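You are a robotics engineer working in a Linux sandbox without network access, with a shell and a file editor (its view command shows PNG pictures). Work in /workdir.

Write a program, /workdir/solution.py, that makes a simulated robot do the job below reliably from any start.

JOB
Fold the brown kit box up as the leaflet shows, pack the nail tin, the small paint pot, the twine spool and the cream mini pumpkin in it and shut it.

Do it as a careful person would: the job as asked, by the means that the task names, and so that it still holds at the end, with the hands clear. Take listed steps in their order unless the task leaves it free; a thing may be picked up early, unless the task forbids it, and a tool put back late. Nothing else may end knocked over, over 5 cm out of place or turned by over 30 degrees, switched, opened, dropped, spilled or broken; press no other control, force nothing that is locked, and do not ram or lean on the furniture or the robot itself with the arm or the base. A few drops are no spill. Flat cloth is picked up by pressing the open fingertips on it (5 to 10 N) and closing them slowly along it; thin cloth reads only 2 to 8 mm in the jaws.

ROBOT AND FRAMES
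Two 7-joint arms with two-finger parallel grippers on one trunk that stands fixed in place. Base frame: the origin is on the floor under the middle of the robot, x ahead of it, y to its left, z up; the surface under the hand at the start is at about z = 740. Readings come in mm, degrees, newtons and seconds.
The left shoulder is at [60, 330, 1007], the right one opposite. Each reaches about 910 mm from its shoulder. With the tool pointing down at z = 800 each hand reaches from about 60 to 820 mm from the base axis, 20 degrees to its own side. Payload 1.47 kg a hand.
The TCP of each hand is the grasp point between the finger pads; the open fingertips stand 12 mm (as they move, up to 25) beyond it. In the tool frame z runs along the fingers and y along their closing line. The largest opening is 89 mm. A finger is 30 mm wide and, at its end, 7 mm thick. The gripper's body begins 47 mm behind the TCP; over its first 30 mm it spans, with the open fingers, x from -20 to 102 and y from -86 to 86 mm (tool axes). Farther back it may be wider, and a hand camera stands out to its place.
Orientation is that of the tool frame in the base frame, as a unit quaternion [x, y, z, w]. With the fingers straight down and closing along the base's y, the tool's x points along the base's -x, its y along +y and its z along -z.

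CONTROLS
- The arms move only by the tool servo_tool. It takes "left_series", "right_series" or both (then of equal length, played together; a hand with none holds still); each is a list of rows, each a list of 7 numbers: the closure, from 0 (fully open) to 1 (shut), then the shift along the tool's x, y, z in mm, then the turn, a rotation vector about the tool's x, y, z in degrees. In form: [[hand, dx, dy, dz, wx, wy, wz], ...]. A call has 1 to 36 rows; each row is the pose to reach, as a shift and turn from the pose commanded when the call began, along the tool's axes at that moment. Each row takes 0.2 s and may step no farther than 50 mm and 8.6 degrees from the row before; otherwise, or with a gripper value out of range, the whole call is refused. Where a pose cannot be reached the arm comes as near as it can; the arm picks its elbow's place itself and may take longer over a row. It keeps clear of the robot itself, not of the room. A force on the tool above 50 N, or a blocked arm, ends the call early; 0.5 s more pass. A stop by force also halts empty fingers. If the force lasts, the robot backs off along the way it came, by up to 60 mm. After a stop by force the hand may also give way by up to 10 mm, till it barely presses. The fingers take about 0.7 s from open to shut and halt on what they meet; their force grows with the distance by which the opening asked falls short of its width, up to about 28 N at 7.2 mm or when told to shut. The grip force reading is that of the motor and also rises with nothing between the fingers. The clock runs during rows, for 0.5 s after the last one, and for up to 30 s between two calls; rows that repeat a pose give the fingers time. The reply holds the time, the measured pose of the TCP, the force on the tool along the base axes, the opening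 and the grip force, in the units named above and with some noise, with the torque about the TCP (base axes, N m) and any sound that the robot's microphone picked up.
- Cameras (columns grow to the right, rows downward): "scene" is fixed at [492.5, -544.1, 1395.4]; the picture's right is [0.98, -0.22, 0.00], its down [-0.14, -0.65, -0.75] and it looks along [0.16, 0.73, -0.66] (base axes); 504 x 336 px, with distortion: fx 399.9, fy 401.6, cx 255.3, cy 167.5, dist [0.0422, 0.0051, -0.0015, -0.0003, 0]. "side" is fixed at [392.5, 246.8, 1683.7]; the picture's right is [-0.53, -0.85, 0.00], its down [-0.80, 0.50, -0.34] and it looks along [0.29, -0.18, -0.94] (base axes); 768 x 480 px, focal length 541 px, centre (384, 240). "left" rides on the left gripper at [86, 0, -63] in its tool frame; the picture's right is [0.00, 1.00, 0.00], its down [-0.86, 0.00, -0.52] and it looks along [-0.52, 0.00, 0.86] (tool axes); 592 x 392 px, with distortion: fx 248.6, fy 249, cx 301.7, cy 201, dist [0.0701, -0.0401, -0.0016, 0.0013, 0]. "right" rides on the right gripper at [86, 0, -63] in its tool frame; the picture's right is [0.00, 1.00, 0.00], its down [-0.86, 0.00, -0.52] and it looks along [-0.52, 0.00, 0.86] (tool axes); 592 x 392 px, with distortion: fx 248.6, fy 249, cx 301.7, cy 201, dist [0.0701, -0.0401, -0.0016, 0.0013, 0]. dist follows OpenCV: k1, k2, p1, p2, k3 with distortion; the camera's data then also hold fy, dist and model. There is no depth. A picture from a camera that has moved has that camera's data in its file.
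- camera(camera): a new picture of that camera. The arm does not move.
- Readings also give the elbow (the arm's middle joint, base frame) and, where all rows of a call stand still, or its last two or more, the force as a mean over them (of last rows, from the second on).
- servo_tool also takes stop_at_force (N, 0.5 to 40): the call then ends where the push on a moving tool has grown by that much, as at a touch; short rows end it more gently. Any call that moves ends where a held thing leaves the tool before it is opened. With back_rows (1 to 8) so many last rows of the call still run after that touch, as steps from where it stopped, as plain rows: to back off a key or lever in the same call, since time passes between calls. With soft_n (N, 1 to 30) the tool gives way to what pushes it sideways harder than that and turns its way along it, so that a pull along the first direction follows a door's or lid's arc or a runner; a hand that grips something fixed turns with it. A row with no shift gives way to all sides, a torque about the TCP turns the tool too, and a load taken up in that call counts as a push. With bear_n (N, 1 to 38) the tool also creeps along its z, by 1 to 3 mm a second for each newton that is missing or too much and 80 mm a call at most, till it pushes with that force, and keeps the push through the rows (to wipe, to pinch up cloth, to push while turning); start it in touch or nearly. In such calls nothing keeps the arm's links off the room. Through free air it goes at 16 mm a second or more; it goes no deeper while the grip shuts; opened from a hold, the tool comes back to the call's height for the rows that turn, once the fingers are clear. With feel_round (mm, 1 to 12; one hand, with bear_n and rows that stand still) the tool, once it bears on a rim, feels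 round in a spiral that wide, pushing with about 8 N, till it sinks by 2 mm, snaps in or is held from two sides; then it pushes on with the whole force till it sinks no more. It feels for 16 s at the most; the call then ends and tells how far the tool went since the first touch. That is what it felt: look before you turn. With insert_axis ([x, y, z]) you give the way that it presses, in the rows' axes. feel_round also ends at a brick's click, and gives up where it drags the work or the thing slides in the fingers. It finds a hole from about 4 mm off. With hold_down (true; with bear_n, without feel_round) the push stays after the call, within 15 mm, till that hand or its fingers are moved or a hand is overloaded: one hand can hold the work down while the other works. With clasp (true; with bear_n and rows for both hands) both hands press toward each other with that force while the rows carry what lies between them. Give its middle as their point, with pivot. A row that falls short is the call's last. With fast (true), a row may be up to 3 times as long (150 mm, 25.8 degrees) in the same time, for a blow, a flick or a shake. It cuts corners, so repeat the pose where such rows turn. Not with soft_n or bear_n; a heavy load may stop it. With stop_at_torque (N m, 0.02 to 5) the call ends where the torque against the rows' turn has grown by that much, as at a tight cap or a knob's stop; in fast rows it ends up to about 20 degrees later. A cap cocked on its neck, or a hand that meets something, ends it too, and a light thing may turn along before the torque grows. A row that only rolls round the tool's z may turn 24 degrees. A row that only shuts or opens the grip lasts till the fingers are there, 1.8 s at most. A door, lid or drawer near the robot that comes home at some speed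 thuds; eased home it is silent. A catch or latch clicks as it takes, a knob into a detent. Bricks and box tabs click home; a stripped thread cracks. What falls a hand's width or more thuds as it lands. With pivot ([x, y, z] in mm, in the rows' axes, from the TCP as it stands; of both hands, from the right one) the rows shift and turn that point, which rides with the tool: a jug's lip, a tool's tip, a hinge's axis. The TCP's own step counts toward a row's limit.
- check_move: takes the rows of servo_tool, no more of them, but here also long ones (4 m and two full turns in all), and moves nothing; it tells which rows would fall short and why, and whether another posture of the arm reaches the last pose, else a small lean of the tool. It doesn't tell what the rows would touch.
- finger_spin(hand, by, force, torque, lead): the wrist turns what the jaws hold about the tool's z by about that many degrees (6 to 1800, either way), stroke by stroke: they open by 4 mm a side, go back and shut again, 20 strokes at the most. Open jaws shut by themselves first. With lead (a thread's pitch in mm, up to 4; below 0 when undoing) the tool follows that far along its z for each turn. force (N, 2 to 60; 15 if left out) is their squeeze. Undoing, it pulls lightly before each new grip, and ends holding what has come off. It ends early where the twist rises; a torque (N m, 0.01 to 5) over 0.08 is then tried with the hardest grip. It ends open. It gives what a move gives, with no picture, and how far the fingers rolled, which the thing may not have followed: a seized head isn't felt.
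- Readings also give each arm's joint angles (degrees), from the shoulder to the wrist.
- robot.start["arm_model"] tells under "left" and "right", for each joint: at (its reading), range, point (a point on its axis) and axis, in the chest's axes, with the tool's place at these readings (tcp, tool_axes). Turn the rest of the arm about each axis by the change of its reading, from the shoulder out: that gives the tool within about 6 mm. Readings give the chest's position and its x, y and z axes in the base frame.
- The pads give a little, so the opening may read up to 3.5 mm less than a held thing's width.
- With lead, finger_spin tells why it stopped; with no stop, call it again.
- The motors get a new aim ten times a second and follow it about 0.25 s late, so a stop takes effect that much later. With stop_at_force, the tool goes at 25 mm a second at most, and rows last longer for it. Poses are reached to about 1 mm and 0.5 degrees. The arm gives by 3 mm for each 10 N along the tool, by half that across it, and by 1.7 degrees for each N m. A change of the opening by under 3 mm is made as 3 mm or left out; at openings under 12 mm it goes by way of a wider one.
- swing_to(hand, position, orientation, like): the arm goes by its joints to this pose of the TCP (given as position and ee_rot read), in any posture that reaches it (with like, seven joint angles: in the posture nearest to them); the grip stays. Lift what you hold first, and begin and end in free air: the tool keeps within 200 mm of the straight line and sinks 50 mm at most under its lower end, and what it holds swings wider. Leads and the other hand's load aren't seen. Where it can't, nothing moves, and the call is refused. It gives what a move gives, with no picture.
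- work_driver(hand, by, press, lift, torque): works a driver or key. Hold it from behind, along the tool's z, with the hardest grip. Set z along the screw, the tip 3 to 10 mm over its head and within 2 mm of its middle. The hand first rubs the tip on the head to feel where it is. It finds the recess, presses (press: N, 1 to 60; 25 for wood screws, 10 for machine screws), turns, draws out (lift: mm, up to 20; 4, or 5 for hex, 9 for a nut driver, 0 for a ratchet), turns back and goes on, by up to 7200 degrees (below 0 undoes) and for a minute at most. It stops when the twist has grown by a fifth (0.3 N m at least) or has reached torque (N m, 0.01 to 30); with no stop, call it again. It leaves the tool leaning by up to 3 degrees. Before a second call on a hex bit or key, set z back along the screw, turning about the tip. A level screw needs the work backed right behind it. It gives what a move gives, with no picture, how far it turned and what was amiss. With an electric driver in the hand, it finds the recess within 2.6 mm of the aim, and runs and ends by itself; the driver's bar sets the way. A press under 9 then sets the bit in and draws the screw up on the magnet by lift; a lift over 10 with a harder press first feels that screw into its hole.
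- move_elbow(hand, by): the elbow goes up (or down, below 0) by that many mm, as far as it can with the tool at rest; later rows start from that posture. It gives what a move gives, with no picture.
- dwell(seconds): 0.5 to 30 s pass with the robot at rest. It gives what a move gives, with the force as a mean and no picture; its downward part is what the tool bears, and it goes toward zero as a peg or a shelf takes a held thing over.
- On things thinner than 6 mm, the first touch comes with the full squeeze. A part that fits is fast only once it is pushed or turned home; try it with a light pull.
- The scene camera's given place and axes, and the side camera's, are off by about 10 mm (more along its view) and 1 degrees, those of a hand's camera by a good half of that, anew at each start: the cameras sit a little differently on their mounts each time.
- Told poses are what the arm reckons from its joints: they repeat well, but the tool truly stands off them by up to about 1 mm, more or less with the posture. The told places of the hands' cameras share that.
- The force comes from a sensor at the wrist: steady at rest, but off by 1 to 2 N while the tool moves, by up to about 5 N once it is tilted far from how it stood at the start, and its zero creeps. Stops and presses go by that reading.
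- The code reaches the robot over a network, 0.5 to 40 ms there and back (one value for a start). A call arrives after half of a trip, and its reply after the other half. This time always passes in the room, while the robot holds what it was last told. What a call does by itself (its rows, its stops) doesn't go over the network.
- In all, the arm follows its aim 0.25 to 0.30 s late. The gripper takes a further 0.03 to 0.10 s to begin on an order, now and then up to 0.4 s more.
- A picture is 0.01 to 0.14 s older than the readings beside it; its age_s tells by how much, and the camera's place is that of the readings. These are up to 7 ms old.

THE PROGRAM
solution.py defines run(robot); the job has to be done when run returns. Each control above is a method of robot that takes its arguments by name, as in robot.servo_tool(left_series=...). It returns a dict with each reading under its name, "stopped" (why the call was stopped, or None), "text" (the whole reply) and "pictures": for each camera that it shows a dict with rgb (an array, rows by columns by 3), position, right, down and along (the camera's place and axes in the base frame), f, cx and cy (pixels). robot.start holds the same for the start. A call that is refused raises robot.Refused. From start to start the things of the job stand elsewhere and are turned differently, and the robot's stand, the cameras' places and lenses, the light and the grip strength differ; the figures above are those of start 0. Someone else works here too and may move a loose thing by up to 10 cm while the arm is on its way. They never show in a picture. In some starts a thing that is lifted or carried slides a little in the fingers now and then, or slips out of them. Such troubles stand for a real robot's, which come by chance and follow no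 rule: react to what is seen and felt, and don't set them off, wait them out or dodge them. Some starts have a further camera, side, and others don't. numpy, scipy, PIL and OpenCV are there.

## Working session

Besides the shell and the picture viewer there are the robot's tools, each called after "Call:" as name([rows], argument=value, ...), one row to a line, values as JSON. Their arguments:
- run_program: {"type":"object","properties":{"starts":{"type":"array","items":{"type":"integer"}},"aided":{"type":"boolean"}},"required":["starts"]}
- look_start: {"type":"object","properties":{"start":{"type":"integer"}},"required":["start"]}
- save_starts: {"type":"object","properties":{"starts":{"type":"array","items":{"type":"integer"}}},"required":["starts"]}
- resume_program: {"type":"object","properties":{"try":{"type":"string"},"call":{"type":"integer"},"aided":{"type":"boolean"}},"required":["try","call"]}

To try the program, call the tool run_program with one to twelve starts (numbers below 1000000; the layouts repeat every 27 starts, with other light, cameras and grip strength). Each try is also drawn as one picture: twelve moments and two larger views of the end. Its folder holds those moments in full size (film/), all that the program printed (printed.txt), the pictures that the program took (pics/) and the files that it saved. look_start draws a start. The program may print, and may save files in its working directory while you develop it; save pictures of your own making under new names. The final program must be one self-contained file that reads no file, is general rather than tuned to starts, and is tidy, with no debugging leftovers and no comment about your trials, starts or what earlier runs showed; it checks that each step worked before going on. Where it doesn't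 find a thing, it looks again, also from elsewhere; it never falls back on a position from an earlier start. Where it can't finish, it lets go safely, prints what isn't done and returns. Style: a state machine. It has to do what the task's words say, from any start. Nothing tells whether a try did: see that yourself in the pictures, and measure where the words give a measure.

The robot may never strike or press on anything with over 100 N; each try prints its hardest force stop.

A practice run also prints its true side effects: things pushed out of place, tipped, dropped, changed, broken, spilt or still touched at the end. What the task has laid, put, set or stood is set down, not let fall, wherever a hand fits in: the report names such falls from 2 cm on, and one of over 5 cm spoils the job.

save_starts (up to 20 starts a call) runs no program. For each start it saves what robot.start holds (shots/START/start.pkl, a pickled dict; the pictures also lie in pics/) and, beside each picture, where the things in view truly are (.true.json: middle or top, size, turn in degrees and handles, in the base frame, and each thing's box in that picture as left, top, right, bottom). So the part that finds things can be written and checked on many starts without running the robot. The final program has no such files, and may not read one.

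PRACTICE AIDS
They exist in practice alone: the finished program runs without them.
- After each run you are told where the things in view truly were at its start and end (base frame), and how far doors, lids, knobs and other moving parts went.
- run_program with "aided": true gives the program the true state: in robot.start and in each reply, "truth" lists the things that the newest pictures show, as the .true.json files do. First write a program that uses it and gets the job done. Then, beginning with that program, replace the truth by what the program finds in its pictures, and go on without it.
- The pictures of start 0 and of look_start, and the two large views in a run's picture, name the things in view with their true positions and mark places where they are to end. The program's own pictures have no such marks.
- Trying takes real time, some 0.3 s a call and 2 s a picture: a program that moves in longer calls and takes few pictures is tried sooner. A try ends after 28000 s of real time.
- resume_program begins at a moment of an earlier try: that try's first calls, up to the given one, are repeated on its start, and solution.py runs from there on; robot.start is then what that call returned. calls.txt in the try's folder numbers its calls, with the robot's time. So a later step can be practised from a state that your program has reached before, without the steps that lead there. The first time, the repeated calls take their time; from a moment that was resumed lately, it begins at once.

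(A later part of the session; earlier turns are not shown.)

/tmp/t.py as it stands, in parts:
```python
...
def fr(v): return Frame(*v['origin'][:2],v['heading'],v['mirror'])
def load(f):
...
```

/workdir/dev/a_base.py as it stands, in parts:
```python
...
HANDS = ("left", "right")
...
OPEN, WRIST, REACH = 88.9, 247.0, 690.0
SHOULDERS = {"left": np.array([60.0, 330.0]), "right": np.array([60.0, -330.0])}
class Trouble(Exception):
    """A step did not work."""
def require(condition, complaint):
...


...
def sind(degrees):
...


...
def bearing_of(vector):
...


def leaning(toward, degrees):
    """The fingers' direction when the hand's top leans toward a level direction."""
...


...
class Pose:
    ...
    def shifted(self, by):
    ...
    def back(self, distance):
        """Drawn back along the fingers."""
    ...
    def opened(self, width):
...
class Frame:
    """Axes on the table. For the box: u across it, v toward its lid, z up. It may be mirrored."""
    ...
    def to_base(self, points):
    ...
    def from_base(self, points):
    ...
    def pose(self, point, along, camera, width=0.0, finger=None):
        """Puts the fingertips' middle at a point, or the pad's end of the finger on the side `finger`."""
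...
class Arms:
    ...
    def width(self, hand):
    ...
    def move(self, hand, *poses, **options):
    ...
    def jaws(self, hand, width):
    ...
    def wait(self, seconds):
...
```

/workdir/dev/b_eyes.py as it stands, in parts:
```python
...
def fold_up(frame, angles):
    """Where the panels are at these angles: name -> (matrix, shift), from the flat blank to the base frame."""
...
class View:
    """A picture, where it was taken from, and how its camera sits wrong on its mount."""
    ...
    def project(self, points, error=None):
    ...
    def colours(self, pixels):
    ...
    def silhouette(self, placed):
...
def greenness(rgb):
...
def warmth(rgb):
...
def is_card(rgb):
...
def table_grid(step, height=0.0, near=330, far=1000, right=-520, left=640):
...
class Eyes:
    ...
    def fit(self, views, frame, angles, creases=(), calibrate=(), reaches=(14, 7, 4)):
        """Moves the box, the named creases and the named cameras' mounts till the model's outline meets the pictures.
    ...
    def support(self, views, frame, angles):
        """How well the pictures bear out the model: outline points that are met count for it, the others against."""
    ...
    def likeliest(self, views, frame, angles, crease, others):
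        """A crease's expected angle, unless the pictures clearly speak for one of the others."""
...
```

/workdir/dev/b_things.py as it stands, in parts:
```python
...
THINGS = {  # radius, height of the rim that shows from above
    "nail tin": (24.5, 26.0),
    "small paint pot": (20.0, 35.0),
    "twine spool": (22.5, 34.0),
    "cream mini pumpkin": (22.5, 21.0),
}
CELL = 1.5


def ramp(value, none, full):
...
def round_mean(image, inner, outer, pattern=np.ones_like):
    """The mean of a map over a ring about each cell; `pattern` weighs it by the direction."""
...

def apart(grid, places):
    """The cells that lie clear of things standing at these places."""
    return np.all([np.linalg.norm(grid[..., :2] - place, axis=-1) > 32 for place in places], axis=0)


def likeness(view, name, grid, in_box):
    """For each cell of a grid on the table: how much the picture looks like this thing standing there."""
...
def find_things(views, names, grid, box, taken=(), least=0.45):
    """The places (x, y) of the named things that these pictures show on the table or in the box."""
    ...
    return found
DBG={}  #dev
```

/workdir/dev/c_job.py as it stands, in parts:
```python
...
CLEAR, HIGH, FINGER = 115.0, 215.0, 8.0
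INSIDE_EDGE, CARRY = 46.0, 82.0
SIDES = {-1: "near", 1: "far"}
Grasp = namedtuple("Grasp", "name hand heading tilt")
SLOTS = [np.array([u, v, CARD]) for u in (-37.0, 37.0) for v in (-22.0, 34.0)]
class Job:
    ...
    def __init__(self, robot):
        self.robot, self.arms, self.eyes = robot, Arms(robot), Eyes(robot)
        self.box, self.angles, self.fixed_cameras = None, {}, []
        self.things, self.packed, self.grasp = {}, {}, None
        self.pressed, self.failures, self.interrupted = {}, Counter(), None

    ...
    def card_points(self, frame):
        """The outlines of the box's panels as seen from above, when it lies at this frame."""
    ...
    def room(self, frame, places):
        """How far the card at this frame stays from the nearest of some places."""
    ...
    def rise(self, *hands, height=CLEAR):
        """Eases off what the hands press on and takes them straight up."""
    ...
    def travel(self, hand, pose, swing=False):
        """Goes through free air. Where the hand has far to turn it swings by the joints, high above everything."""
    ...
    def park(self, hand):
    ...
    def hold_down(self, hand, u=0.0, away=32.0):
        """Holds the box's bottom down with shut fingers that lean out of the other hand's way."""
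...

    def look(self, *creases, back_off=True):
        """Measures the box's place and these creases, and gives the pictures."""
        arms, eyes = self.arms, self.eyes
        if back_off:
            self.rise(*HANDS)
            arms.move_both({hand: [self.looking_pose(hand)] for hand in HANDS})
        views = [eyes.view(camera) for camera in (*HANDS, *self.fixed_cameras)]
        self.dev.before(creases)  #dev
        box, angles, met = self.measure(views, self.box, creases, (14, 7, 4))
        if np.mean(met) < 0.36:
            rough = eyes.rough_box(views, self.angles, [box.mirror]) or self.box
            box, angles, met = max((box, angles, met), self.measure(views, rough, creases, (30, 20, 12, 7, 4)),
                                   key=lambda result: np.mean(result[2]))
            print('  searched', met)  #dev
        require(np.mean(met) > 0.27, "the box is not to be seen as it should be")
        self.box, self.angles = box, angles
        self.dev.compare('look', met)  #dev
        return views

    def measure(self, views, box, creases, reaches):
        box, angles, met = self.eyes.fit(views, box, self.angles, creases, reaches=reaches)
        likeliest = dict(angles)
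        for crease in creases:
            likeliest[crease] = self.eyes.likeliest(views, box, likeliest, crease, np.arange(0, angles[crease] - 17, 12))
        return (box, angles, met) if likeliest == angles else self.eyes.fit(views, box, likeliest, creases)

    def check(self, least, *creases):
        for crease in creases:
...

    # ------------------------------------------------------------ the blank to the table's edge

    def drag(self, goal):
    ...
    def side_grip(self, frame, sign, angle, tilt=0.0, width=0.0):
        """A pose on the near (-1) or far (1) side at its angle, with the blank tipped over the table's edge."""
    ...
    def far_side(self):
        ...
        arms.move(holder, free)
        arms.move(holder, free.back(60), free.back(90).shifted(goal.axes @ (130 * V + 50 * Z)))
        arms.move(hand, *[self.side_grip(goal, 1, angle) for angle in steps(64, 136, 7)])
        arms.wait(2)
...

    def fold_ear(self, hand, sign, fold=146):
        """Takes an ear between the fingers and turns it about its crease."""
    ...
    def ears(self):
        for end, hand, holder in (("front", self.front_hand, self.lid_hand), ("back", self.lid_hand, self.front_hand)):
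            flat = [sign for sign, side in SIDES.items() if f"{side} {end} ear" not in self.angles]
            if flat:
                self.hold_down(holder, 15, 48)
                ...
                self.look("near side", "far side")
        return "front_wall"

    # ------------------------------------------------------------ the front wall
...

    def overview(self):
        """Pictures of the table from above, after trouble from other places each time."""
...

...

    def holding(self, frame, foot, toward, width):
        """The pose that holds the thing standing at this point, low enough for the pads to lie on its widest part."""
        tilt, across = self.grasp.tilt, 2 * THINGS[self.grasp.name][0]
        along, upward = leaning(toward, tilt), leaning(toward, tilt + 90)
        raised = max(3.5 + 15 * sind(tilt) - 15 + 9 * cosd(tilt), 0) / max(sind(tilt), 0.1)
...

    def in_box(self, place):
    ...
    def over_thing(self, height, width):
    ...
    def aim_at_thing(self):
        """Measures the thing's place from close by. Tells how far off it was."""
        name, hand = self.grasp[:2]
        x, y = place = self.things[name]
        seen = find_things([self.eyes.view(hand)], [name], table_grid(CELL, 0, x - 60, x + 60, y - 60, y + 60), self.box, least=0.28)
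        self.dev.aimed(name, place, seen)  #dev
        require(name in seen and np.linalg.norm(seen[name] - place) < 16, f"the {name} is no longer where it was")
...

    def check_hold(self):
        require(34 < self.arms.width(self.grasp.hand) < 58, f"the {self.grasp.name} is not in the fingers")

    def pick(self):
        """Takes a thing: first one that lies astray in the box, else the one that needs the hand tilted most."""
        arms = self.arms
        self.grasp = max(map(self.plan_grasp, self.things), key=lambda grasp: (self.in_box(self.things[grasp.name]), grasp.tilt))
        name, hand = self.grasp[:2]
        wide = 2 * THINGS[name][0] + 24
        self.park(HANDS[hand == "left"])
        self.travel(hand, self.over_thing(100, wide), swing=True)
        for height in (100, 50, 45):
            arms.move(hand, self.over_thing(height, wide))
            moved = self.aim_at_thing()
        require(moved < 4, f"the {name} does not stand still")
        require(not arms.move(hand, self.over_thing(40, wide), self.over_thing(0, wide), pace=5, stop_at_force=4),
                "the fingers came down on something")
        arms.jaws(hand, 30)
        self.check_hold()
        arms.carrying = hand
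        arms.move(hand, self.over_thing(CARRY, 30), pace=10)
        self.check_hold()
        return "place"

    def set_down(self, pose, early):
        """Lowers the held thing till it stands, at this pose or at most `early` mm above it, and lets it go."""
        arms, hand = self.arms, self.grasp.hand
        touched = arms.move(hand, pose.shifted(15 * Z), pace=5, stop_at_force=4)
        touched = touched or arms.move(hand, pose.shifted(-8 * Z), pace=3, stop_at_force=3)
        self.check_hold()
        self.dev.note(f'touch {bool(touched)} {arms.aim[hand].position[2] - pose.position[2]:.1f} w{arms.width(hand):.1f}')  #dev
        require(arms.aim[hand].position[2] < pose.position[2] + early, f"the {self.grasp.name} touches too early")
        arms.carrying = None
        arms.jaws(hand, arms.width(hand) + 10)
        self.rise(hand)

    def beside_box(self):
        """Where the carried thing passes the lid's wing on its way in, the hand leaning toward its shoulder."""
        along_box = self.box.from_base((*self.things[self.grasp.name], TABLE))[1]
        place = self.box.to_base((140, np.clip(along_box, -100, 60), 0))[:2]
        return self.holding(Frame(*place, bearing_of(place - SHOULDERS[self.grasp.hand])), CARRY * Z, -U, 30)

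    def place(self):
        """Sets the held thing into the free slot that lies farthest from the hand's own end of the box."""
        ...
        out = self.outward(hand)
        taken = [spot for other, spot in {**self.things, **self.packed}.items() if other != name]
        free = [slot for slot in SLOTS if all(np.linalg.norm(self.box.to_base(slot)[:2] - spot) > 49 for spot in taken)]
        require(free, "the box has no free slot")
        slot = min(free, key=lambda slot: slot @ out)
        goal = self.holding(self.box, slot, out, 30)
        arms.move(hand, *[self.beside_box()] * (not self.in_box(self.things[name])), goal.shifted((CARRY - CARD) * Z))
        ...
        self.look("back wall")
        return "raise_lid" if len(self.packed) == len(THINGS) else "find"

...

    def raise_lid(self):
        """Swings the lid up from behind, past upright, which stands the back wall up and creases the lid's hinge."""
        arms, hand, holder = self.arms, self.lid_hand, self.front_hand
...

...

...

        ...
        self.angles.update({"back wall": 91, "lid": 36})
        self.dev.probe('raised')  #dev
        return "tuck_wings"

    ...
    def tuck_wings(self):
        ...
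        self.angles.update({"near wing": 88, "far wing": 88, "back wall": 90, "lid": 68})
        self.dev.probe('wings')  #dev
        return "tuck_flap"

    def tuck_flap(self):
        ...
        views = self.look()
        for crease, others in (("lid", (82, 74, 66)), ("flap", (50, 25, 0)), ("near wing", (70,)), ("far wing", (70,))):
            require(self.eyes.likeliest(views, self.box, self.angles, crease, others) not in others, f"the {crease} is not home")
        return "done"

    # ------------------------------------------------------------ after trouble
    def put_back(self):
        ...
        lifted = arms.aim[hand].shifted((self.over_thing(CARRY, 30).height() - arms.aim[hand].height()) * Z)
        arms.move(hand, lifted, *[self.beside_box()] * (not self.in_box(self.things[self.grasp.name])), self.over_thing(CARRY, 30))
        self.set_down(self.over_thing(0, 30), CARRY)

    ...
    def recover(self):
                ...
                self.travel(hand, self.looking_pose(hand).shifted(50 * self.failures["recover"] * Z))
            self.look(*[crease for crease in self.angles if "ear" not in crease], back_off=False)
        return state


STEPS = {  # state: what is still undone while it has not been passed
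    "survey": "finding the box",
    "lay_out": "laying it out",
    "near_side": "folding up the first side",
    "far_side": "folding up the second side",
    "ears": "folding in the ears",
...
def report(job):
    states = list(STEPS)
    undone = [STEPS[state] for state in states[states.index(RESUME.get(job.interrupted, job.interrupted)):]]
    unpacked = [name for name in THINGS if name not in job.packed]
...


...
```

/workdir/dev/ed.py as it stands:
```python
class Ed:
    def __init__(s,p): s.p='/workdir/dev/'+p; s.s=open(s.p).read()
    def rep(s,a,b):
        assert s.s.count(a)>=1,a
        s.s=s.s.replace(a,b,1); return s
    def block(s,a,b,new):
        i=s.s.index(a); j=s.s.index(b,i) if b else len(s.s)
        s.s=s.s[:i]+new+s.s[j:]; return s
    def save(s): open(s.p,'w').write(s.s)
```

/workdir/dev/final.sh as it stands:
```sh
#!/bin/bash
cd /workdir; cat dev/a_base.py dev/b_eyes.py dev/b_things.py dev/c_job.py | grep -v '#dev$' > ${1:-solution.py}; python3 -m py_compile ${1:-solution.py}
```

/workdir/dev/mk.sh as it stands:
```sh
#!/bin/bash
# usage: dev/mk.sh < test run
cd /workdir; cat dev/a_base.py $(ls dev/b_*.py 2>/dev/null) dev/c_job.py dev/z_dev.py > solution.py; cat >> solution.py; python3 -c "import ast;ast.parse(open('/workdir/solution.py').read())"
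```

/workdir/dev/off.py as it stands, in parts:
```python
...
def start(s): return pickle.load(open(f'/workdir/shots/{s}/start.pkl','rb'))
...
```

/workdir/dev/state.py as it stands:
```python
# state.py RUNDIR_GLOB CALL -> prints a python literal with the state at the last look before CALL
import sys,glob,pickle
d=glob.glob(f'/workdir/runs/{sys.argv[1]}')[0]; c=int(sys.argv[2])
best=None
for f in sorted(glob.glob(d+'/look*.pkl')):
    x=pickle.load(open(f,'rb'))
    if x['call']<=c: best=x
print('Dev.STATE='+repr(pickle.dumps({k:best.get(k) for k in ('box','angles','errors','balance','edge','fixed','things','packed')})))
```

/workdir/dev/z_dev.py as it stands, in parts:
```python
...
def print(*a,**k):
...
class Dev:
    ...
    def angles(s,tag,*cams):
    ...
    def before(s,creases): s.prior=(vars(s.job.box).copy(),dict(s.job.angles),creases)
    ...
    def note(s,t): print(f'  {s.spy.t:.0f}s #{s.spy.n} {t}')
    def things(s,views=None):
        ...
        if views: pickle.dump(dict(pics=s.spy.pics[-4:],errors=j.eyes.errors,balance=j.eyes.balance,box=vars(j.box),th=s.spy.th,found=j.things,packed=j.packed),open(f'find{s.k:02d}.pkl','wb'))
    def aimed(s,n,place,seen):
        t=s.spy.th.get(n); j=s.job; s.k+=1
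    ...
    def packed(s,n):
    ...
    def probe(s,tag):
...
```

View /workdir/pics/a.png

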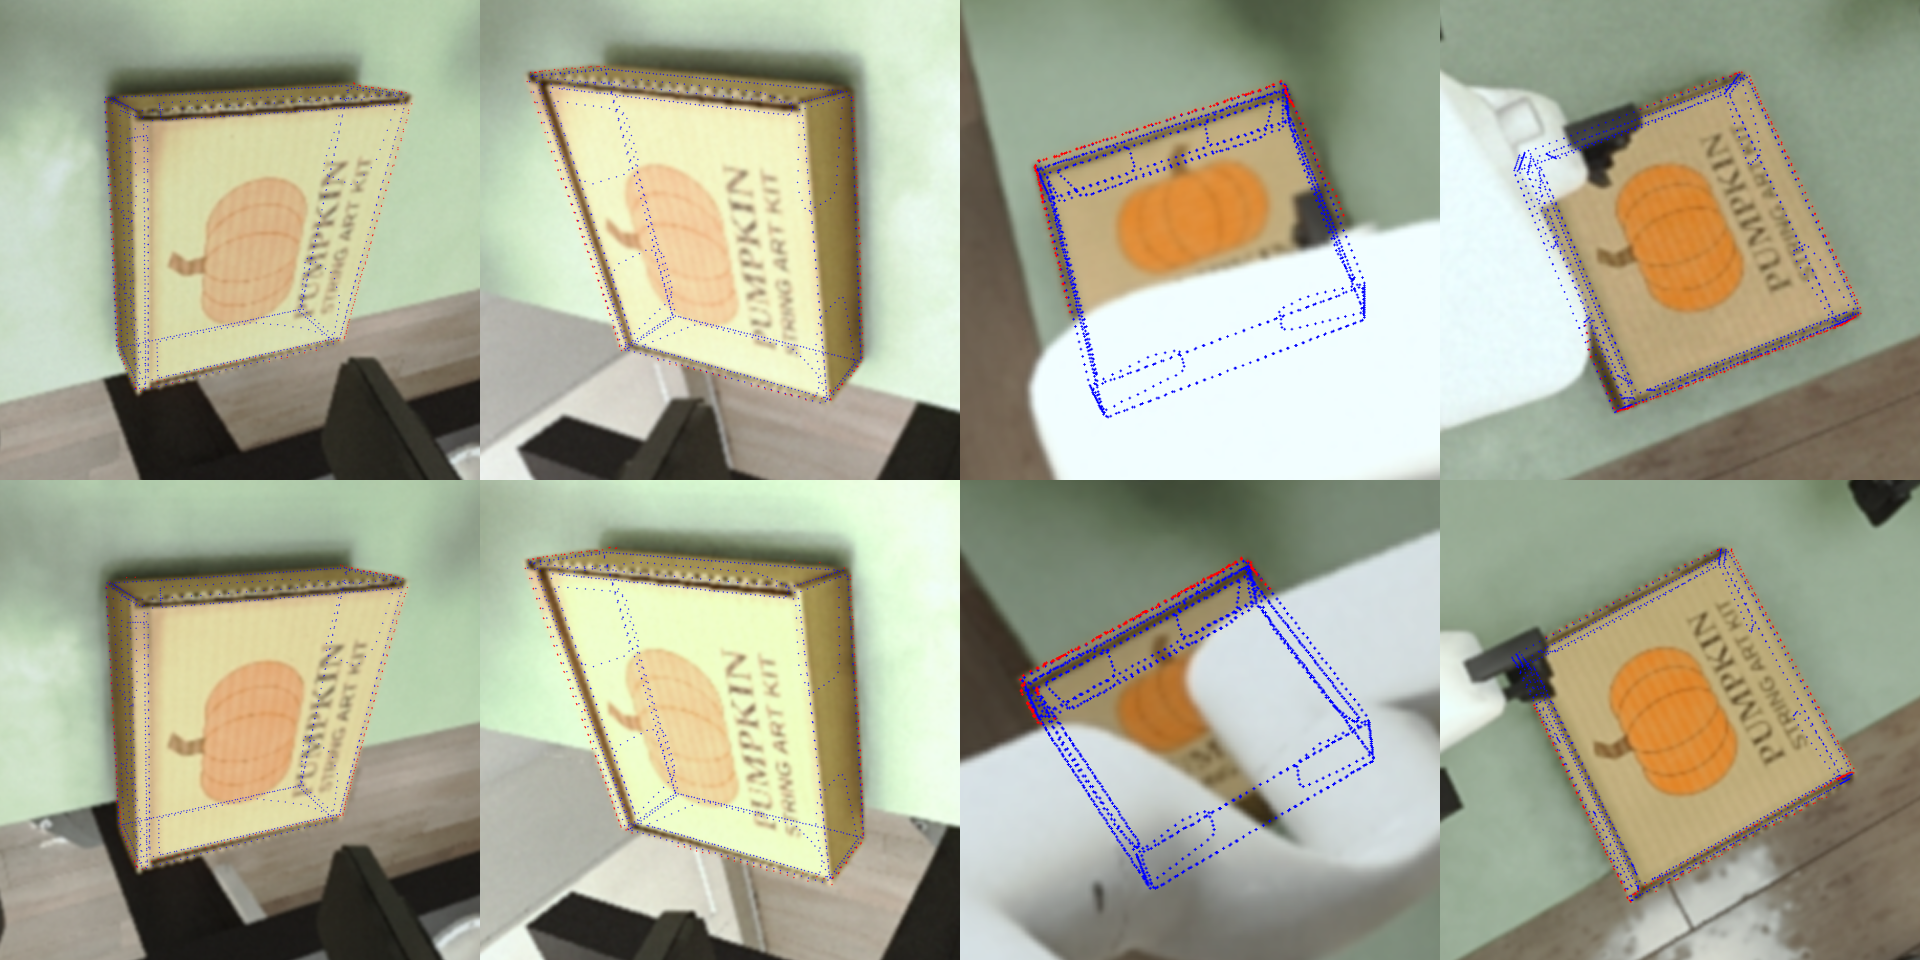

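```bash
cd /workdir; cat > /tmp/t3.py <<'EOF'
exec(open('/tmp/t.py').read().split("for f in sorted")[0])
from collections import defaultdict
res=defaultdict(list)
def margin(e,vs,b,ang,c,others):
    return e.support(vs,b,ang)-max(e.support(vs,b,{**ang,c:o}) for o in others)
for f in sorted(glob.glob('/workdir/runs/062*/look*.pkl')+glob.glob('/workdir/runs/062*/probe*.pkl')):
    if 'start25' in f and int(f[-6:-4])>36 or 'start28' in f: continue
    d,e,vs=load(f)
    if d['tag']=='survey': continue
    T=d['true'][1]; ang=dict(d['angles'])
    if 'wall top' in ang: ang.update({'wall top':83,'inner wall':97,'front wall':90})
    for sub,k in ((vs,4),([v for v in vs if v.camera!='side'],3)):
        if T.get('back wall',0)>80:
            b=e.fit(sub,fr(d['box']),ang)[0]
            if T['lid']>80:
                res['shut lid',k].append(margin(e,sub,b,ang,'lid',(82,74,66))); res['shut lid2',k].append(margin(e,sub,b,ang,'lid',(78,66)));res['shut flap',k].append(margin(e,sub,b,ang,'flap',(50,25,0)))
            elif T['lid']>50: res['wings',k].append(margin(e,sub,b,ang,'lid',(20,36,50)))
            else: res['raised',k].append(margin(e,sub,b,ang,'back wall',(10,35,60)))
        elif 'near front ear' in ang and 'front wall' not in ang:
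            end='back' if 'near back ear' in ang else 'front'
            for s in ('near','far'): res[f'{s} {end} ear',k].append(margin(e,sub,fr(d['box']),ang,f'{s} {end} ear',(0,25,50)))
for k in sorted(res): print(k,np.array(res[k]).round())
EOF
python3 /tmp/t3.py; grep -n "aim" runs/062_start*/log.txt | cut -c1-200
```

```text
('far back ear', 3) [ -1.  -6.  -1.  -3.  -0.  -1. -13.]
('far back ear', 4) [ 2.  8. 10.  5.  3. 13.  2.]
('far front ear', 3) [-2. -3. -5. -3. -2.  0.  1.]
('far front ear', 4) [ 8. -0.  2. -3. -4.  2.  3.]
('near back ear', 3) [13. 13. 14. 20. 13.  8. 12.]
('near back ear', 4) [14. 13. 12. 18. 12.  6. 10.]
('near front ear', 3) [20. 24. 22. 22. 21. 21. 15.]
('near front ear', 4) [16. 23. 21. 19. 22. 23. 15.]
('raised', 3) [240. 144. 191. 229. 210. 223. 176.]
('raised', 4) [382. 268. 264. 372. 339. 347. 324.]
('shut flap', 3) [31. 35. 41. 48. 41. 58. 35.]
('shut flap', 4) [105. 102.  80. 139.  52. 117.  95.]
('shut lid', 3) [120.  82.  82.  60.  24. 110. 160.]
('shut lid', 4) [ 95.  62.  52.  33.  30.  94. 144.]
('shut lid2', 3) [221. 141. 107. 140.  89. 188. 256.]
('shut lid2', 4) [190. 112.  78. 109.  93. 165. 232.]
('wings', 3) [110.  59. 166. 197. 136.  35. 106.]
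('wings', 4) [126.  38. 162. 227. 156.  44.  84.]
runs/062_start12/log.txt:25:  407s #256 aim nail tin was [837.5  31.6] seen None 0.61 true [867.0, 82.0, 753.0]
runs/062_start12/log.txt:29:  429s #276 aim nail tin was [866.6  79.3] seen [869.6  82.3] 0.71 true [868.0, 82.0, 753.0]
runs/062_start20/log.txt:28:  455s #286 aim nail tin was [759.8 126.8] seen [760.2 118.2] 0.64 true [760.0, 105.0, 753.0]
runs/062_start20/log.txt:29:  456s #288 aim nail tin was [760.2 118.2] seen None 0.64 true [765.0, 44.0, 753.0]
runs/062_start20/log.txt:35:  510s #328 aim small paint pot was [694.3 -67.6] seen None 0.73 true [694.0, -68.0, 757.0]
runs/062_start20/log.txt:39:  532s #349 aim small paint pot was [694.3 -68.5] seen [693.5 -69.1] 0.39 true [694.0, -68.0, 757.0]
runs/062_start25/log.txt:32:  473s #293 aim cream mini pumpkin was [783.7  35.8] seen None 0.80 true [734.0, 6.0, 758.0]
```

```bash
cd /workdir; cat > /tmp/t4.py <<'EOF'
exec(open('/workdir/dev/off.py').read()); exec(open('/workdir/dev/b_things.py').read())
def fr(v): return Frame(*v['origin'][:2],v['heading'],v['mirror'])
ims=[]
for f in sorted(glob.glob('/workdir/runs/062_start20/aim*.pkl'))[2:]:
    d=pickle.load(open(f,'rb')); c,p=d['pics'][0]; v=View(c,p,d['errors'][c],d['balance'][c]); x,y=d['place']
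    g=table_grid(CELL,0,x-60,x+60,y-60,y+60); box=fr(d['box'])
    L=likeness(v,d['name'],g,np.all(np.abs(box.from_base(g)[...,:2])<110,axis=-1)); print(f,L.max(),v.position)
    top=v.colours(v.project(g+35*Z)); print(top[40,40],top[40,48],warmth(top)[40,30:52].round(2))
    ims.append(np.hstack([v.rgb.clip(0,255).astype(np.uint8),cv2.resize(top.clip(0,255).astype(np.uint8),(392,392))]))
cv2.imwrite('/workdir/pics/a.png',np.vstack(ims)[...,::-1])
EOF
python3 /tmp/t4.py
```

```text
/workdir/runs/062_start20/aim28.pkl 0.2581728 [774.4 -34.7 934. ]
[246.4 254.6 249.5] [246.6 254.8 249.7] [-0. -0. -0. -0.  0.  0. -0. -0. -0. -0. -0. -0. -0. -0. -0. -0. -0. -0. -0. -0. -0. -0.]
/workdir/runs/062_start20/aim32.pkl 0.390922 [774.2 -36.4 883.8]
[246.  254.6 249.3] [246.3 254.6 249.4] [-0. -0.  0. -0. -0.  0. -0. -0. -0. -0. -0. -0. -0. -0. -0. -0. -0. -0. -0. -0. -0. -0.]
```

View /workdir/pics/a.png

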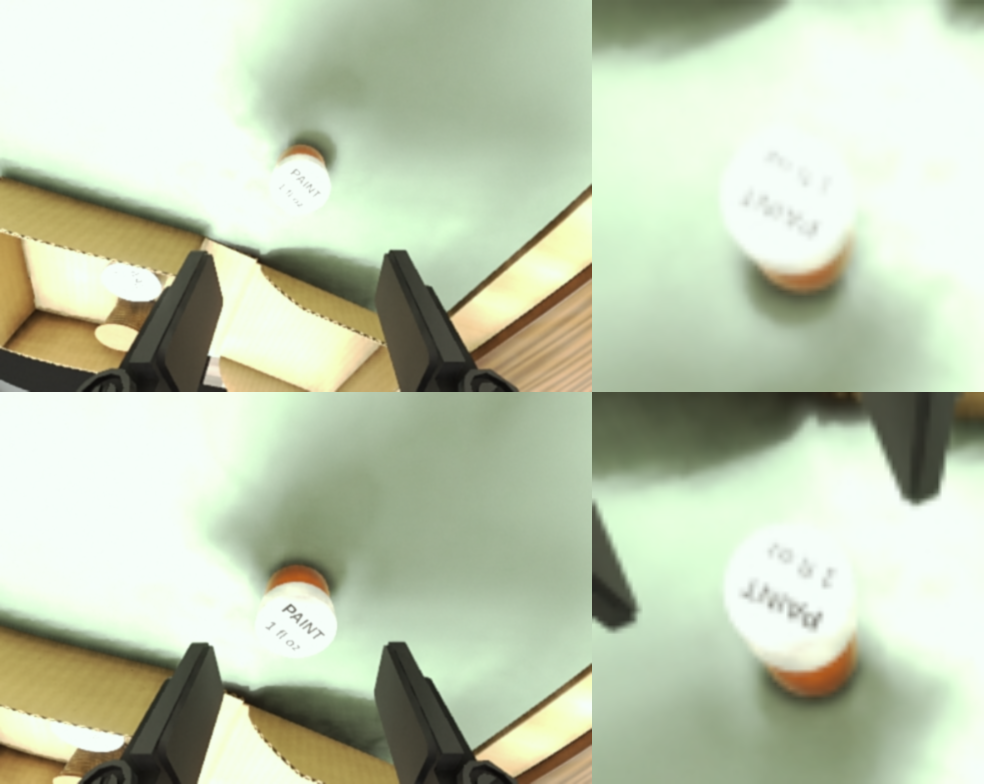

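```bash
cd /workdir; cp -r dev dev_062; cat > /tmp/e.py <<'EOF'
exec(open('/workdir/dev/ed.py').read())
e=Ed('c_job.py')
# far side withdrawal
e.rep("""        arms.move(holder, free.back(60), free.back(90).shifted(goal.axes @ (130 * V + 50 * Z)))
""","""        arms.move(holder, free.back(55), self.side_grip(goal, -1, 90, 0, 36).shifted(goal.axes @ (130 * V + 110 * Z)))
""")
# looking
e.rep("""        views = [eyes.view(camera) for camera in (*HANDS, *self.fixed_cameras)]
        self.dev.before(creases)  #dev
""","""        views = self.views()
        self.dev.before(creases)  #dev
""")
e.rep("""    def look(self, *creases, back_off=True):
""","""    def views(self):
        return [self.eyes.view(camera) for camera in (*HANDS, *self.fixed_cameras)]

    def look(self, *creases, back_off=True):
""")
e.rep("""            likeliest[crease] = self.eyes.likeliest(views, box, likeliest, crease, np.arange(0, angles[crease] - 17, 12))
""","""            others = [angle for angle in range(0, 100, 12) if abs(angle - angles[crease]) > 17]
            likeliest[crease] = self.eyes.likeliest(views, box, likeliest, crease, others)
""")
e.rep("""    # ------------------------------------------------------------ the blank to the table's edge
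""","""    def confirm(self, views, crease, *others):
        \"\"\"Checks that a crease stands as it should, and not at one of these other angles.\"\"\"
        box = self.eyes.fit(views, self.box, self.angles)[0]
        self.angles[crease] = self.eyes.likeliest(views, box, self.angles, crease, others)
        require(self.angles[crease] not in others, f"the {crease} is not where it should be")

    # ------------------------------------------------------------ the blank to the table's edge
""")
e.block("""            flat = [sign for sign, side in SIDES.items() if f"{side} {end} ear" not in self.angles]
""","""        return "front_wall"
""","""            flat = {sign: f"{side} {end} ear" for sign, side in SIDES.items() if not self.angles.get(f"{side} {end} ear")}
            if flat:
                self.hold_down(holder, 15, 48)
                for sign, ear in flat.items():
                    self.fold_ear(hand, sign)
                    self.angles[ear] = 83
                views = self.look("near side", "far side")
                for ear in flat.values():
                    self.confirm(views, ear, 0)
""")
e.rep("""        self.dev.probe('raised')  #dev
""","""        self.confirm(self.views(), "back wall", 10, 35, 60)
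""")
e.rep("""        self.dev.probe('wings')  #dev
""","""        self.confirm(self.views(), "lid", 20, 36, 50)
""")
e.block("""        for crease, others in (("lid", (82, 74, 66))""","""        return "done"
""","""        self.confirm(views, "lid", 82, 74, 66)
        self.confirm(views, "flap", 50, 25, 0)
""")
e.rep("""    def raise_lid(self):
""","""    def shut(self):
        \"\"\"Goes on with the lid from where it stands.\"\"\"
        return "raise_lid" if self.angles["lid"] < 55 else "tuck_flap"

    def raise_lid(self):
""")
e.rep("""return "raise_lid" if len(self.packed)""","""return "shut" if len(self.packed)""")
e.rep("""            self.look(*[crease for crease in self.angles if "ear" not in crease], back_off=False)
""","""            self.look(*STEPS[state][1:], back_off=False)
""")
e.block("STEPS = {","TRIES =",'''STEPS = {  # state: what it does, and the creases that may stand anyhow when it has failed
    "survey": ("finding the box",),
    "lay_out": ("laying it out",),
    "near_side": ("folding up the first side", "near side"),
    "far_side": ("folding up the second side", "near side", "far side"),
    "ears": ("folding in the ears", "near side", "far side"),
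    "front_wall": ("folding up the front wall", "near side", "far side", "front wall"),
    "inner_wall": ("locking the inner wall", "near side", "far side", "front wall"),
    "back_wall": ("folding up the back wall", "back wall"),
    "wings": ("folding the lid's wings", "back wall", "near wing", "far wing"),
    "flap": ("folding the lid's flap", "back wall", "flap"),
    "find": ("packing", "back wall"),
    "shut": ("shutting the box", "back wall", "lid"),
}
RESUME = {"pick": "find", "topple": "find", "place": "find", "raise_lid": "shut", "tuck_wings": "shut", "tuck_flap": "shut"}
''')
e.rep("undone = [STEPS[state] for","undone = [STEPS[state][0] for")
# ---- packing
e.rep("""        self.things, self.packed, self.grasp = {}, {}, None
""","""        self.things, self.packed, self.dropped, self.lying, self.grasp = {}, {}, {}, {}, None
""")
e.block("""    def overview(self):""","""    def holding(self""",'''    def looking_down(self, hand, x, y, height):
        """Takes the hand to where its camera looks straight down on this place."""
        self.rise(hand, height=160)
        self.travel(hand, Frame(x - 38, y, 0).pose(height * Z, leaning(-U, 28), U, OPEN))

    def find(self):
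        """Finds the things that are not packed yet, after trouble from other places each time."""
        missing = [name for name in THINGS if name not in self.packed]
        views = [self.eyes.view(hand) for hand in HANDS]
        x, y = [(680, 180), (740, 270), (620, 300), (750, 130)][self.failures["find"] % 4]
        for hand, sign in zip(HANDS, (1, -1)):
            self.looking_down(hand, x, sign * y, 235)
        views += [self.eyes.view(hand) for hand in HANDS]
        self.things = find_things(views, missing, table_grid(CELL, 0, 390, 960, -440, 560), self.box, self.packed.values())
        self.lying = {}
        self.dev.things(views)  #dev
        for name in missing:
            if name in self.dropped:
                self.find_dropped(name, views)
        require(self.things, f"the {missing[0]} is not to be seen")
        return "pick"

    def find_dropped(self, name, views):
        """Looks from straight above whether a thing that has left the fingers stands upright, or how it lies."""
        card, taken = fold_up(self.box, self.angles), self.others(name).values()
        places = [self.things.pop(name)] if name in self.things else []
        places += [patch.place for patch in find_patches(views, name, grid_about(self.dropped[name], 240), card, taken)[:2]]
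        places = self.dev.rough(name, places)  #dev
        for place in places:
            hand = HANDS[int(place[1] < 0)]
            self.park(HANDS[hand == "left"])
            self.looking_down(hand, *place, 170)
            above, grid = [self.eyes.view(hand)], grid_about(place, 75)
            self.things.update(find_things(above, [name], grid, self.box, taken, least=0.55))
            if name not in self.things:
                for patch in find_patches(above, name, grid, card, taken)[:1]:
                    self.things[name], self.lying[name] = patch.place, patch
            self.dev.fallen(name, place)  #dev
            if name in self.things:
                return

    def others(self, name):
        return {other: place for other, place in {**self.things, **self.packed}.items() if other != name}

    def obstacles(self, name):
        """What stands about a thing: rows of x, y and radius."""
        return np.array([(*place, THINGS[other][0]) for other, place in self.others(name).items()]
                        + [(*place, 2) for place in self.card_points(self.box)])

    def clearance(self, points, obstacles):
        return (np.linalg.norm(points[:, None, :2] - obstacles[:, :2], axis=2) - obstacles[:, 2]).min()

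    def plan_grasp(self, name):
        """The hand, its heading and its tilt that reach a thing and keep the fingers clear of everything else."""
        place, patch, obstacles, plans = self.things[name], self.lying.get(name), self.obstacles(name), []
        for hand, shoulder in SHOULDERS.items():
            away = place - shoulder
            if patch:
                grips = [(patch.bearing + 90 * k, (patch.width, patch.length)[k % 2] + 6) for k in range(4)]
            else:
                grips = [(bearing_of(away) + offset, 2 * THINGS[name][0]) for offset in range(-75, 76, 15)]
            for heading, across in grips:
                spot, offset = Frame(*place, heading), abs((heading - bearing_of(away) + 180) % 360 - 180)
                tilts = [tilt for tilt in range(0, 45, 2) if np.linalg.norm(away - WRIST * sind(tilt) * spot.axes[:2, 0]) < REACH]
                fingers = spot.to_base([(u, side * (across / 2 + 18), 0) for u in (-12, 0, 12) for side in (-1, 1)])
                if tilts and offset < 92:
                    cramped = max(18 - self.clearance(fingers, obstacles), 0)
                    cost = tilts[0] + 0.1 * offset + 0.01 * np.linalg.norm(away) + 4 * cramped
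                    plans.append((cost, Grasp(name, hand, heading, tilts[0], across)))
        require(plans, f"the {name} is out of reach")
        return min(plans)[1]

''')
e.rep('"Grasp", "name hand heading tilt")','"Grasp", "name hand heading tilt across")')
e.rep("INSIDE_EDGE, CARRY = 46.0, 82.0","INSIDE_EDGE, CARRY, GRIP = 46.0, 82.0, 26.0")
e.rep("""        tilt, across = self.grasp.tilt, 2 * THINGS[self.grasp.name][0]
""","""        tilt, across = self.grasp.tilt, self.grasp.across
""")
e.rep("""        x, y = place = self.things[name]
        seen = find_things([self.eyes.view(hand)], [name], table_grid(CELL, 0, x - 60, x + 60, y - 60, y + 60), self.box, least=0.28)
""","""        place = self.things[name]
        seen = find_things([self.eyes.view(hand)], [name], grid_about(place, 60), self.box, least=0.2)
""")
e.rep("require(34 < self.arms.width(self.grasp.hand) < 58,","require(30 < self.arms.width(self.grasp.hand) < 60,")
e.block("""    def pick(self):""","""    def set_down(""",'''    def pick(self):
        """Takes a thing: first one that lies astray in the box, else the one that needs the hand tilted most."""
        arms = self.arms
        self.grasp = max(map(self.plan_grasp, self.things), key=lambda grasp: (self.in_box(self.things[grasp.name]), grasp.tilt))
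        name, hand, wide = *self.grasp[:2], min(self.grasp.across + 24, OPEN)
        self.park(HANDS[hand == "left"])
        self.travel(hand, self.over_thing(100, wide), swing=True)
        if name not in self.lying:
            for height in (50, 45):
                arms.move(hand, self.over_thing(height, wide))
                moved = self.aim_at_thing()
            require(moved < 4, f"the {name} does not stand still")
        elif name == "nail tin" and self.lying[name].width < 38:
            return "topple"
        else:
            arms.move(hand, self.over_thing(50, wide))
        require(not arms.move(hand, self.over_thing(40, wide), self.over_thing(0, wide), pace=5, stop_at_force=4),
                "the fingers came down on something")
        arms.jaws(hand, GRIP)
        self.check_hold()
        arms.carrying = hand
        arms.move(hand, self.over_thing(CARRY, GRIP), pace=10)
        self.check_hold()
        return "place"

    def topple(self):
        """A tin on its rim is too tall for the box: the shut fingers tip it over, toward the side with more room."""
        arms, (name, hand, heading, tilt, _) = self.arms, self.grasp
        tin = Frame(*self.things[name], self.lying[name].bearing)
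        way = max((V, -V), key=lambda way: self.clearance(tin.to_base([40 * way]), self.obstacles(name)))

        def pushing(distance, height):
            return Frame(*tin.to_base(distance * way)[:2], heading).pose((height + 15 * sind(tilt)) * Z, leaning(-U, tilt), U)

        arms.move(hand, pushing(-40, 90), pushing(-40, 60))
        require(not arms.move(hand, pushing(-40, 38), pushing(10, 38), pace=5, stop_at_force=6), f"the {name} does not tip over")
        self.dropped[name] = tin.origin[:2]
        self.look()
        return "find"

''')
e.rep("CARRY * Z, -U, 30)","CARRY * Z, -U, GRIP)")
e.rep("""        taken = [spot for other, spot in {**self.things, **self.packed}.items() if other != name]
""","""        taken = self.others(name).values()
""")
e.rep("goal = self.holding(self.box, slot, out, 30)","goal = self.holding(self.box, slot, out, GRIP)")
e.rep("""        self.check_hold()
        lifted = arms.aim[hand].shifted((self.over_thing(CARRY, 30).height()""","""        self.dropped[self.grasp.name] = arms.aim[hand].position[:2]
        self.check_hold()
        lifted = arms.aim[hand].shifted((self.over_thing(CARRY, GRIP).height()""")
e.rep("self.over_thing(CARRY, 30))\n        self.set_down(self.over_thing(0, 30), CARRY)","self.over_thing(CARRY, GRIP))\n        self.set_down(self.over_thing(0, GRIP), CARRY)")
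e.save()
t=Ed('b_things.py')
t.rep("""def apart(grid""","""def grid_about(place, reach):
    return table_grid(CELL, 0, place[0] - reach, place[0] + reach, place[1] - reach, place[1] + reach)


def apart(grid""")
t.rep("CELL = 1.5\n","CELL = 1.5\nPatch = namedtuple(\"Patch\", \"place bearing length width\")\n")
t.rep("DBG={}  #dev",'''

def find_patches(views, name, grid, card, taken):
    """Patches of a thing's colours and about its size, whichever way it lies; the likeliest first."""
    found = []
    for view in views:
        pixels = view.project(grid + 22 * Z)
        rgb = view.colours(pixels)
        on_card = cv2.dilate(view.silhouette(card), np.ones((5, 5), np.uint8))
        on_card = cv2.remap(on_card, pixels.astype(np.float32), None, cv2.INTER_NEAREST) > 0
        pale = (warmth(rgb) < 0.2) & (greenness(rgb) < 0.04) & (rgb[..., 1] > 70)
        mask = {"twine spool": is_card(rgb) & ~on_card, "small paint pot": pale | (warmth(rgb) > 1)}.get(name, pale)
        mask = round_mean(mask & apart(grid, taken), 0, 3) > 0.5
        count, labels = cv2.connectedComponents(np.uint8(mask))
        for cells in (grid[labels == label][:, :2] for label in range(1, count)):
            place, sides, bearing = cv2.minAreaRect(np.float32(cells))
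            if 20 < min(sides) and 30 < max(sides) < 72:
                patch = Patch(np.array(place), bearing + 90 * (sides[0] < sides[1]), max(sides), min(sides))
                found.append((len(cells) * CELL ** 2 / np.prod(sides), patch))
    return [patch for _, patch in sorted(found, key=lambda entry: -entry[0])]
DBG={}  #dev''')
t.save()
z=Ed('z_dev.py')
z.rep("    def aimed(",'''    CHEAT=False
    def rough(s,n,places):
        t=s.spy.th.get(n); s.note(f"rough {n} {np.round(places).tolist()} true {t and (t['centre'],t['tilt'],t['yaw'])}")
        s.dump('rough',n,s.spy.pics[-4:])
        if s.CHEAT and t and not any(np.linalg.norm(p-t['centre'][:2])<25 for p in places): places=[np.array(t['centre'][:2])]+places
        return places
    def dump(s,tag,n,pics,**kw):
        j=s.job; s.k+=1
        pickle.dump(dict(pics=pics,errors=j.eyes.errors,balance=j.eyes.balance,box=vars(j.box),angles=j.angles,th=s.spy.th,name=n,dropped=j.dropped,others=j.others(n),**kw),open(f'{tag}{s.k:02d}.pkl','wb'))
    def fallen(s,n,place):
        j=s.job; t=s.spy.th.get(n); p=j.lying.get(n)
        s.note(f"above {n} {j.things.get(n)} "+(f"lying {p.bearing:.0f} {p.length:.0f}x{p.width:.0f}" if p else f'{DBG.get(n,0):.2f}')+f" true {t and (t['centre'],t['tilt'],t['yaw'])}")
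        s.dump('above',n,s.spy.pics[-1:],place=place)
    def aimed(''')
z.save()
EOF
python3 /tmp/e.py; cat > dev/drop.py <<'EOF'

def drop_hook(j):
    """practice only: the first time each thing is carried, it is let fall"""
    seed=int(abs(j.robot.start['left_position'][0]*10+j.robot.start['right_position'][1]*100))+DROP_SEED
    rng=np.random.default_rng(seed); done=set(); place=j.place
    def dropping():
        n,h=j.grasp[:2]; a=j.arms
        if n in done or n not in DROP_WHAT: return place()
        done.add(n); kind=rng.choice(DROP_KINDS)
        at={'mat':(rng.uniform(150,210),rng.uniform(-110,80)),'wall':(rng.uniform(112,130),rng.uniform(-60,60)),'box':(rng.uniform(-20,60),rng.uniform(-40,40))}[kind]
        p=j.box.to_base((*at,0))[:2]
        if kind=='mat' and any(np.linalg.norm(p-q)<70 for q in j.others(n).values()): p=j.box.to_base((135,at[1],0))[:2]
        tilt=j.grasp.tilt+(rng.uniform(78,88) if n=='nail tin' else rng.uniform(55,85))
        f=Frame(*p,bearing_of(p-SHOULDERS[h])+rng.uniform(-20,20))
        # turn it over in the air: the camera stays on top
        hi=f.pose(150*Z,leaning(-U,j.grasp.tilt),U,GRIP); t=min(tilt,100)
        turned=f.pose(130*Z,leaning(-U,t),Z+U*(t<80),GRIP)
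        a.move(h,a.aim[h].shifted(60*Z),hi,turned,turned.shifted(-(15 if t>85 else 35)*Z))
        j.dev.note(f'DROP {n} {kind} at {p} tilt {t-j.grasp.tilt:.0f}')
        a.carrying=None; a.jaws(h,75); a.wait(1); a.move(h,turned.opened(75).shifted(40*Z),hi.opened(GRIP).shifted(20*Z)); a.carrying=h
        raise Trouble('dropped on purpose')
    j.place=dropping
DROP_SEED=0; DROP_WHAT=list(THINGS); DROP_KINDS=['mat','mat','wall','box']
Dev.HOOK=drop_hook
EOF
grep -n "flap=\|things" runs/062_start22/log.txt | head -5 | cut -c1-150; grep -n "" runs/062_start22/calls.txt | sed -n 255,266p | cut -c1-120
```

```text
2:  16s #8 things l tin[857. 276.]:0.66 e3.3 t pot[880. 128.]:0.48 e2.5 spool[ 806. -140.]:0.71 e3.1 mpkin[814. -36.]:0.64 e3.1
23:  398s #251 lid part: d[ 0.8 -1.1] 0.5 t0 sN=89 sF=89 feF=90 front=90 top=82 inner=98 wN=71 wF=72 flap=140
24:408s #260 look15 [509.7  66.2] -0.5 met[57 57 24 61] back=10 flap=80 | d[0.3 0.2] 0.5 t0 sF=89 feF=90 beF=97 front=90 top=81 inner=98 back=10 lid=-
25:  412s #266 things l tin[857. 276.]:0.68 e2.6 t pot[881. 129.]:0.59 e0.9 spool[ 808. -138.]:0.73 e1.1 mpkin[812. -35.]:0.82 e0.7
34:540s #350 look29 [509.8  66. ] -0.5 met[52 54 40 59] back=10 | d[0.2 0. ] 0.5 t0 sF=89 feF=90 beF=97 front=90 top=81 inner=98 back=10 lid=-2 wN=71 
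255:255 406.4 s servo_tool
256:256 407.9 s servo_tool
257:257 407.9 s camera
258:258 407.9 s camera
259:259 408.0 s camera
260:260 408.0 s camera
261:261 408.6 s camera
262:262 408.7 s camera
263:263 410.4 s servo_tool
264:264 412.0 s servo_tool
265:265 412.0 s camera
266:266 412.0 s camera
```

```bash
cd /workdir; grep -n "def find_dropped\|def topple\|def confirm\|def shut" dev/c_job.py; ls dev; (python3 dev/state.py 062_start22 260; cat dev/drop.py; echo "Dev.FIRST='find'; Dev.CHEAT=True") | dev/mk.sh; tail -5 solution.py | cut -c1-150; dev/final.sh /tmp/fin.py; wc -l /tmp/fin.py
```

```text
176:    def confirm(self, views, crease, *others):
538:    def find_dropped(self, name, views):
640:    def topple(self):
695:    def shut(self):
a_base.py
b_eyes.py
b_things.py
c_job.py
drop.py
ds.py
ed.py
final.sh
kin.py
lg.sh
lib0.py
mk.sh
off.py
old_c_job.txt
old_c_job2.txt
state.py
tools.py
v.py
z_dev.py
        raise Trouble('dropped on purpose')
    j.place=dropping
DROP_SEED=0; DROP_WHAT=list(THINGS); DROP_KINDS=['mat','mat','wall','box']
Dev.HOOK=drop_hook
Dev.FIRST='find'; Dev.CHEAT=True
1470 /tmp/fin.py
```

Call:
resume_program(try="062_start22", call=260, aided=true)

```text
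start 22: the program ran to its end; ended at 795 s after 309 calls; force stops 0; side effects: kit box on the floor; kit pumpkin on the floor; kit nails was dropped, not set down; kit paint was dropped, not set down; nail tin was let fall 8 cm into its place; small paint pot was let fall 11 cm into its place; picture: runs/063_start22/film.png
truly, at the start (base frame, mm): brown kit box middle [622.0, 29.0, 741.0], turned 158.0 degrees; nail tin middle [859.0, 278.0, 753.0], turned -155.0 degrees; brown kit box inside top [621.0, 27.0, 743.0], turned 158.0 degrees; small paint pot middle [881.0, 130.0, 757.0], turned 50.0 degrees; twine spool middle [809.0, -138.0, 757.0], turned -67.0 degrees; cream mini pumpkin middle [812.0, -34.0, 758.0], turned -78.0 degrees; brown kit box right front ear middle [559.0, 169.0, 741.0], turned to -0.0 degrees (shut 90.0, open 0.0); brown kit box right lid wing middle [451.0, -129.0, 741.0], turned to 0.0 degrees (shut 90.0, open 0.0); brown kit box right side middle [519.0, 70.0, 741.0], turned to 0.0 degrees (shut 90.0, open 0.0); brown kit box right back ear middle [480.0, -28.0, 741.0], turned to 0.0 degrees (shut 90.0, open 0.0); brown kit box lid middle [545.0, -163.0, 741.0], turned to 0.0 degrees (shut 90.0, open 0.0); brown kit box lid flap middle [510.0, -252.0, 741.0], turned to 0.0 degrees (shut 90.0, open 0.0); brown kit box front wall middle [661.0, 127.0, 741.0], turned to -0.0 degrees (shut 90.0, open 0.0); brown kit box wall top middle [671.0, 152.0, 741.0], turned to -0.0 degrees (shut 90.0, open 0.0); brown kit box inner wall middle [681.0, 177.0, 741.0], turned to 0.0 degrees (shut 90.0, open 0.0); brown kit box back wall middle [583.0, -70.0, 741.0], turned to -0.0 degrees (shut 90.0, open 0.0)
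truly, at the end (base frame, mm): nail tin middle [634.0, 61.0, 753.0], turned 9.0 degrees; small paint pot middle [694.0, 118.0, 758.0], turned 37.0 degrees; twine spool middle [809.0, -138.0, 757.0], turned -67.0 degrees; stake side middle [635.0, 550.0, 769.0], turned -90.0 degrees
truly, parts that move: brown kit box right front ear turns from 90 (shut) to 0 (open) degrees: -0 at the start, -1.3 to 146.4 on the way, 89.6 at the end; brown kit box right lid wing turns from 90 (shut) to 0 (open) degrees: 0 at the start, -0.4 to 126.3 on the way, 71.4 at the end; brown kit box right side turns from 90 (shut) to 0 (open) degrees: 0 at the start, 0 to 134.9 on the way, 89.6 at the end; brown kit box right back ear turns from 90 (shut) to 0 (open) degrees: 0 at the start, -1.3 to 171.7 on the way, 97.7 at the end; brown kit box lid turns from 90 (shut) to 0 (open) degrees: 0 at the start, -1.8 to 14.4 on the way, -0.9 at the end; brown kit box lid flap turns from 90 (shut) to 0 (open) degrees: 0 at the start, 0 to 139.9 on the way, 79.6 at the end; brown kit box front wall turns from 90 (shut) to 0 (open) degrees: -0 at the start, -0 to 90.1 on the way, 89.5 at the end; brown kit box wall top turns from 90 (shut) to 0 (open) degrees: -0 at the start, -0 to 81.4 on the way, 79.3 at the end
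```

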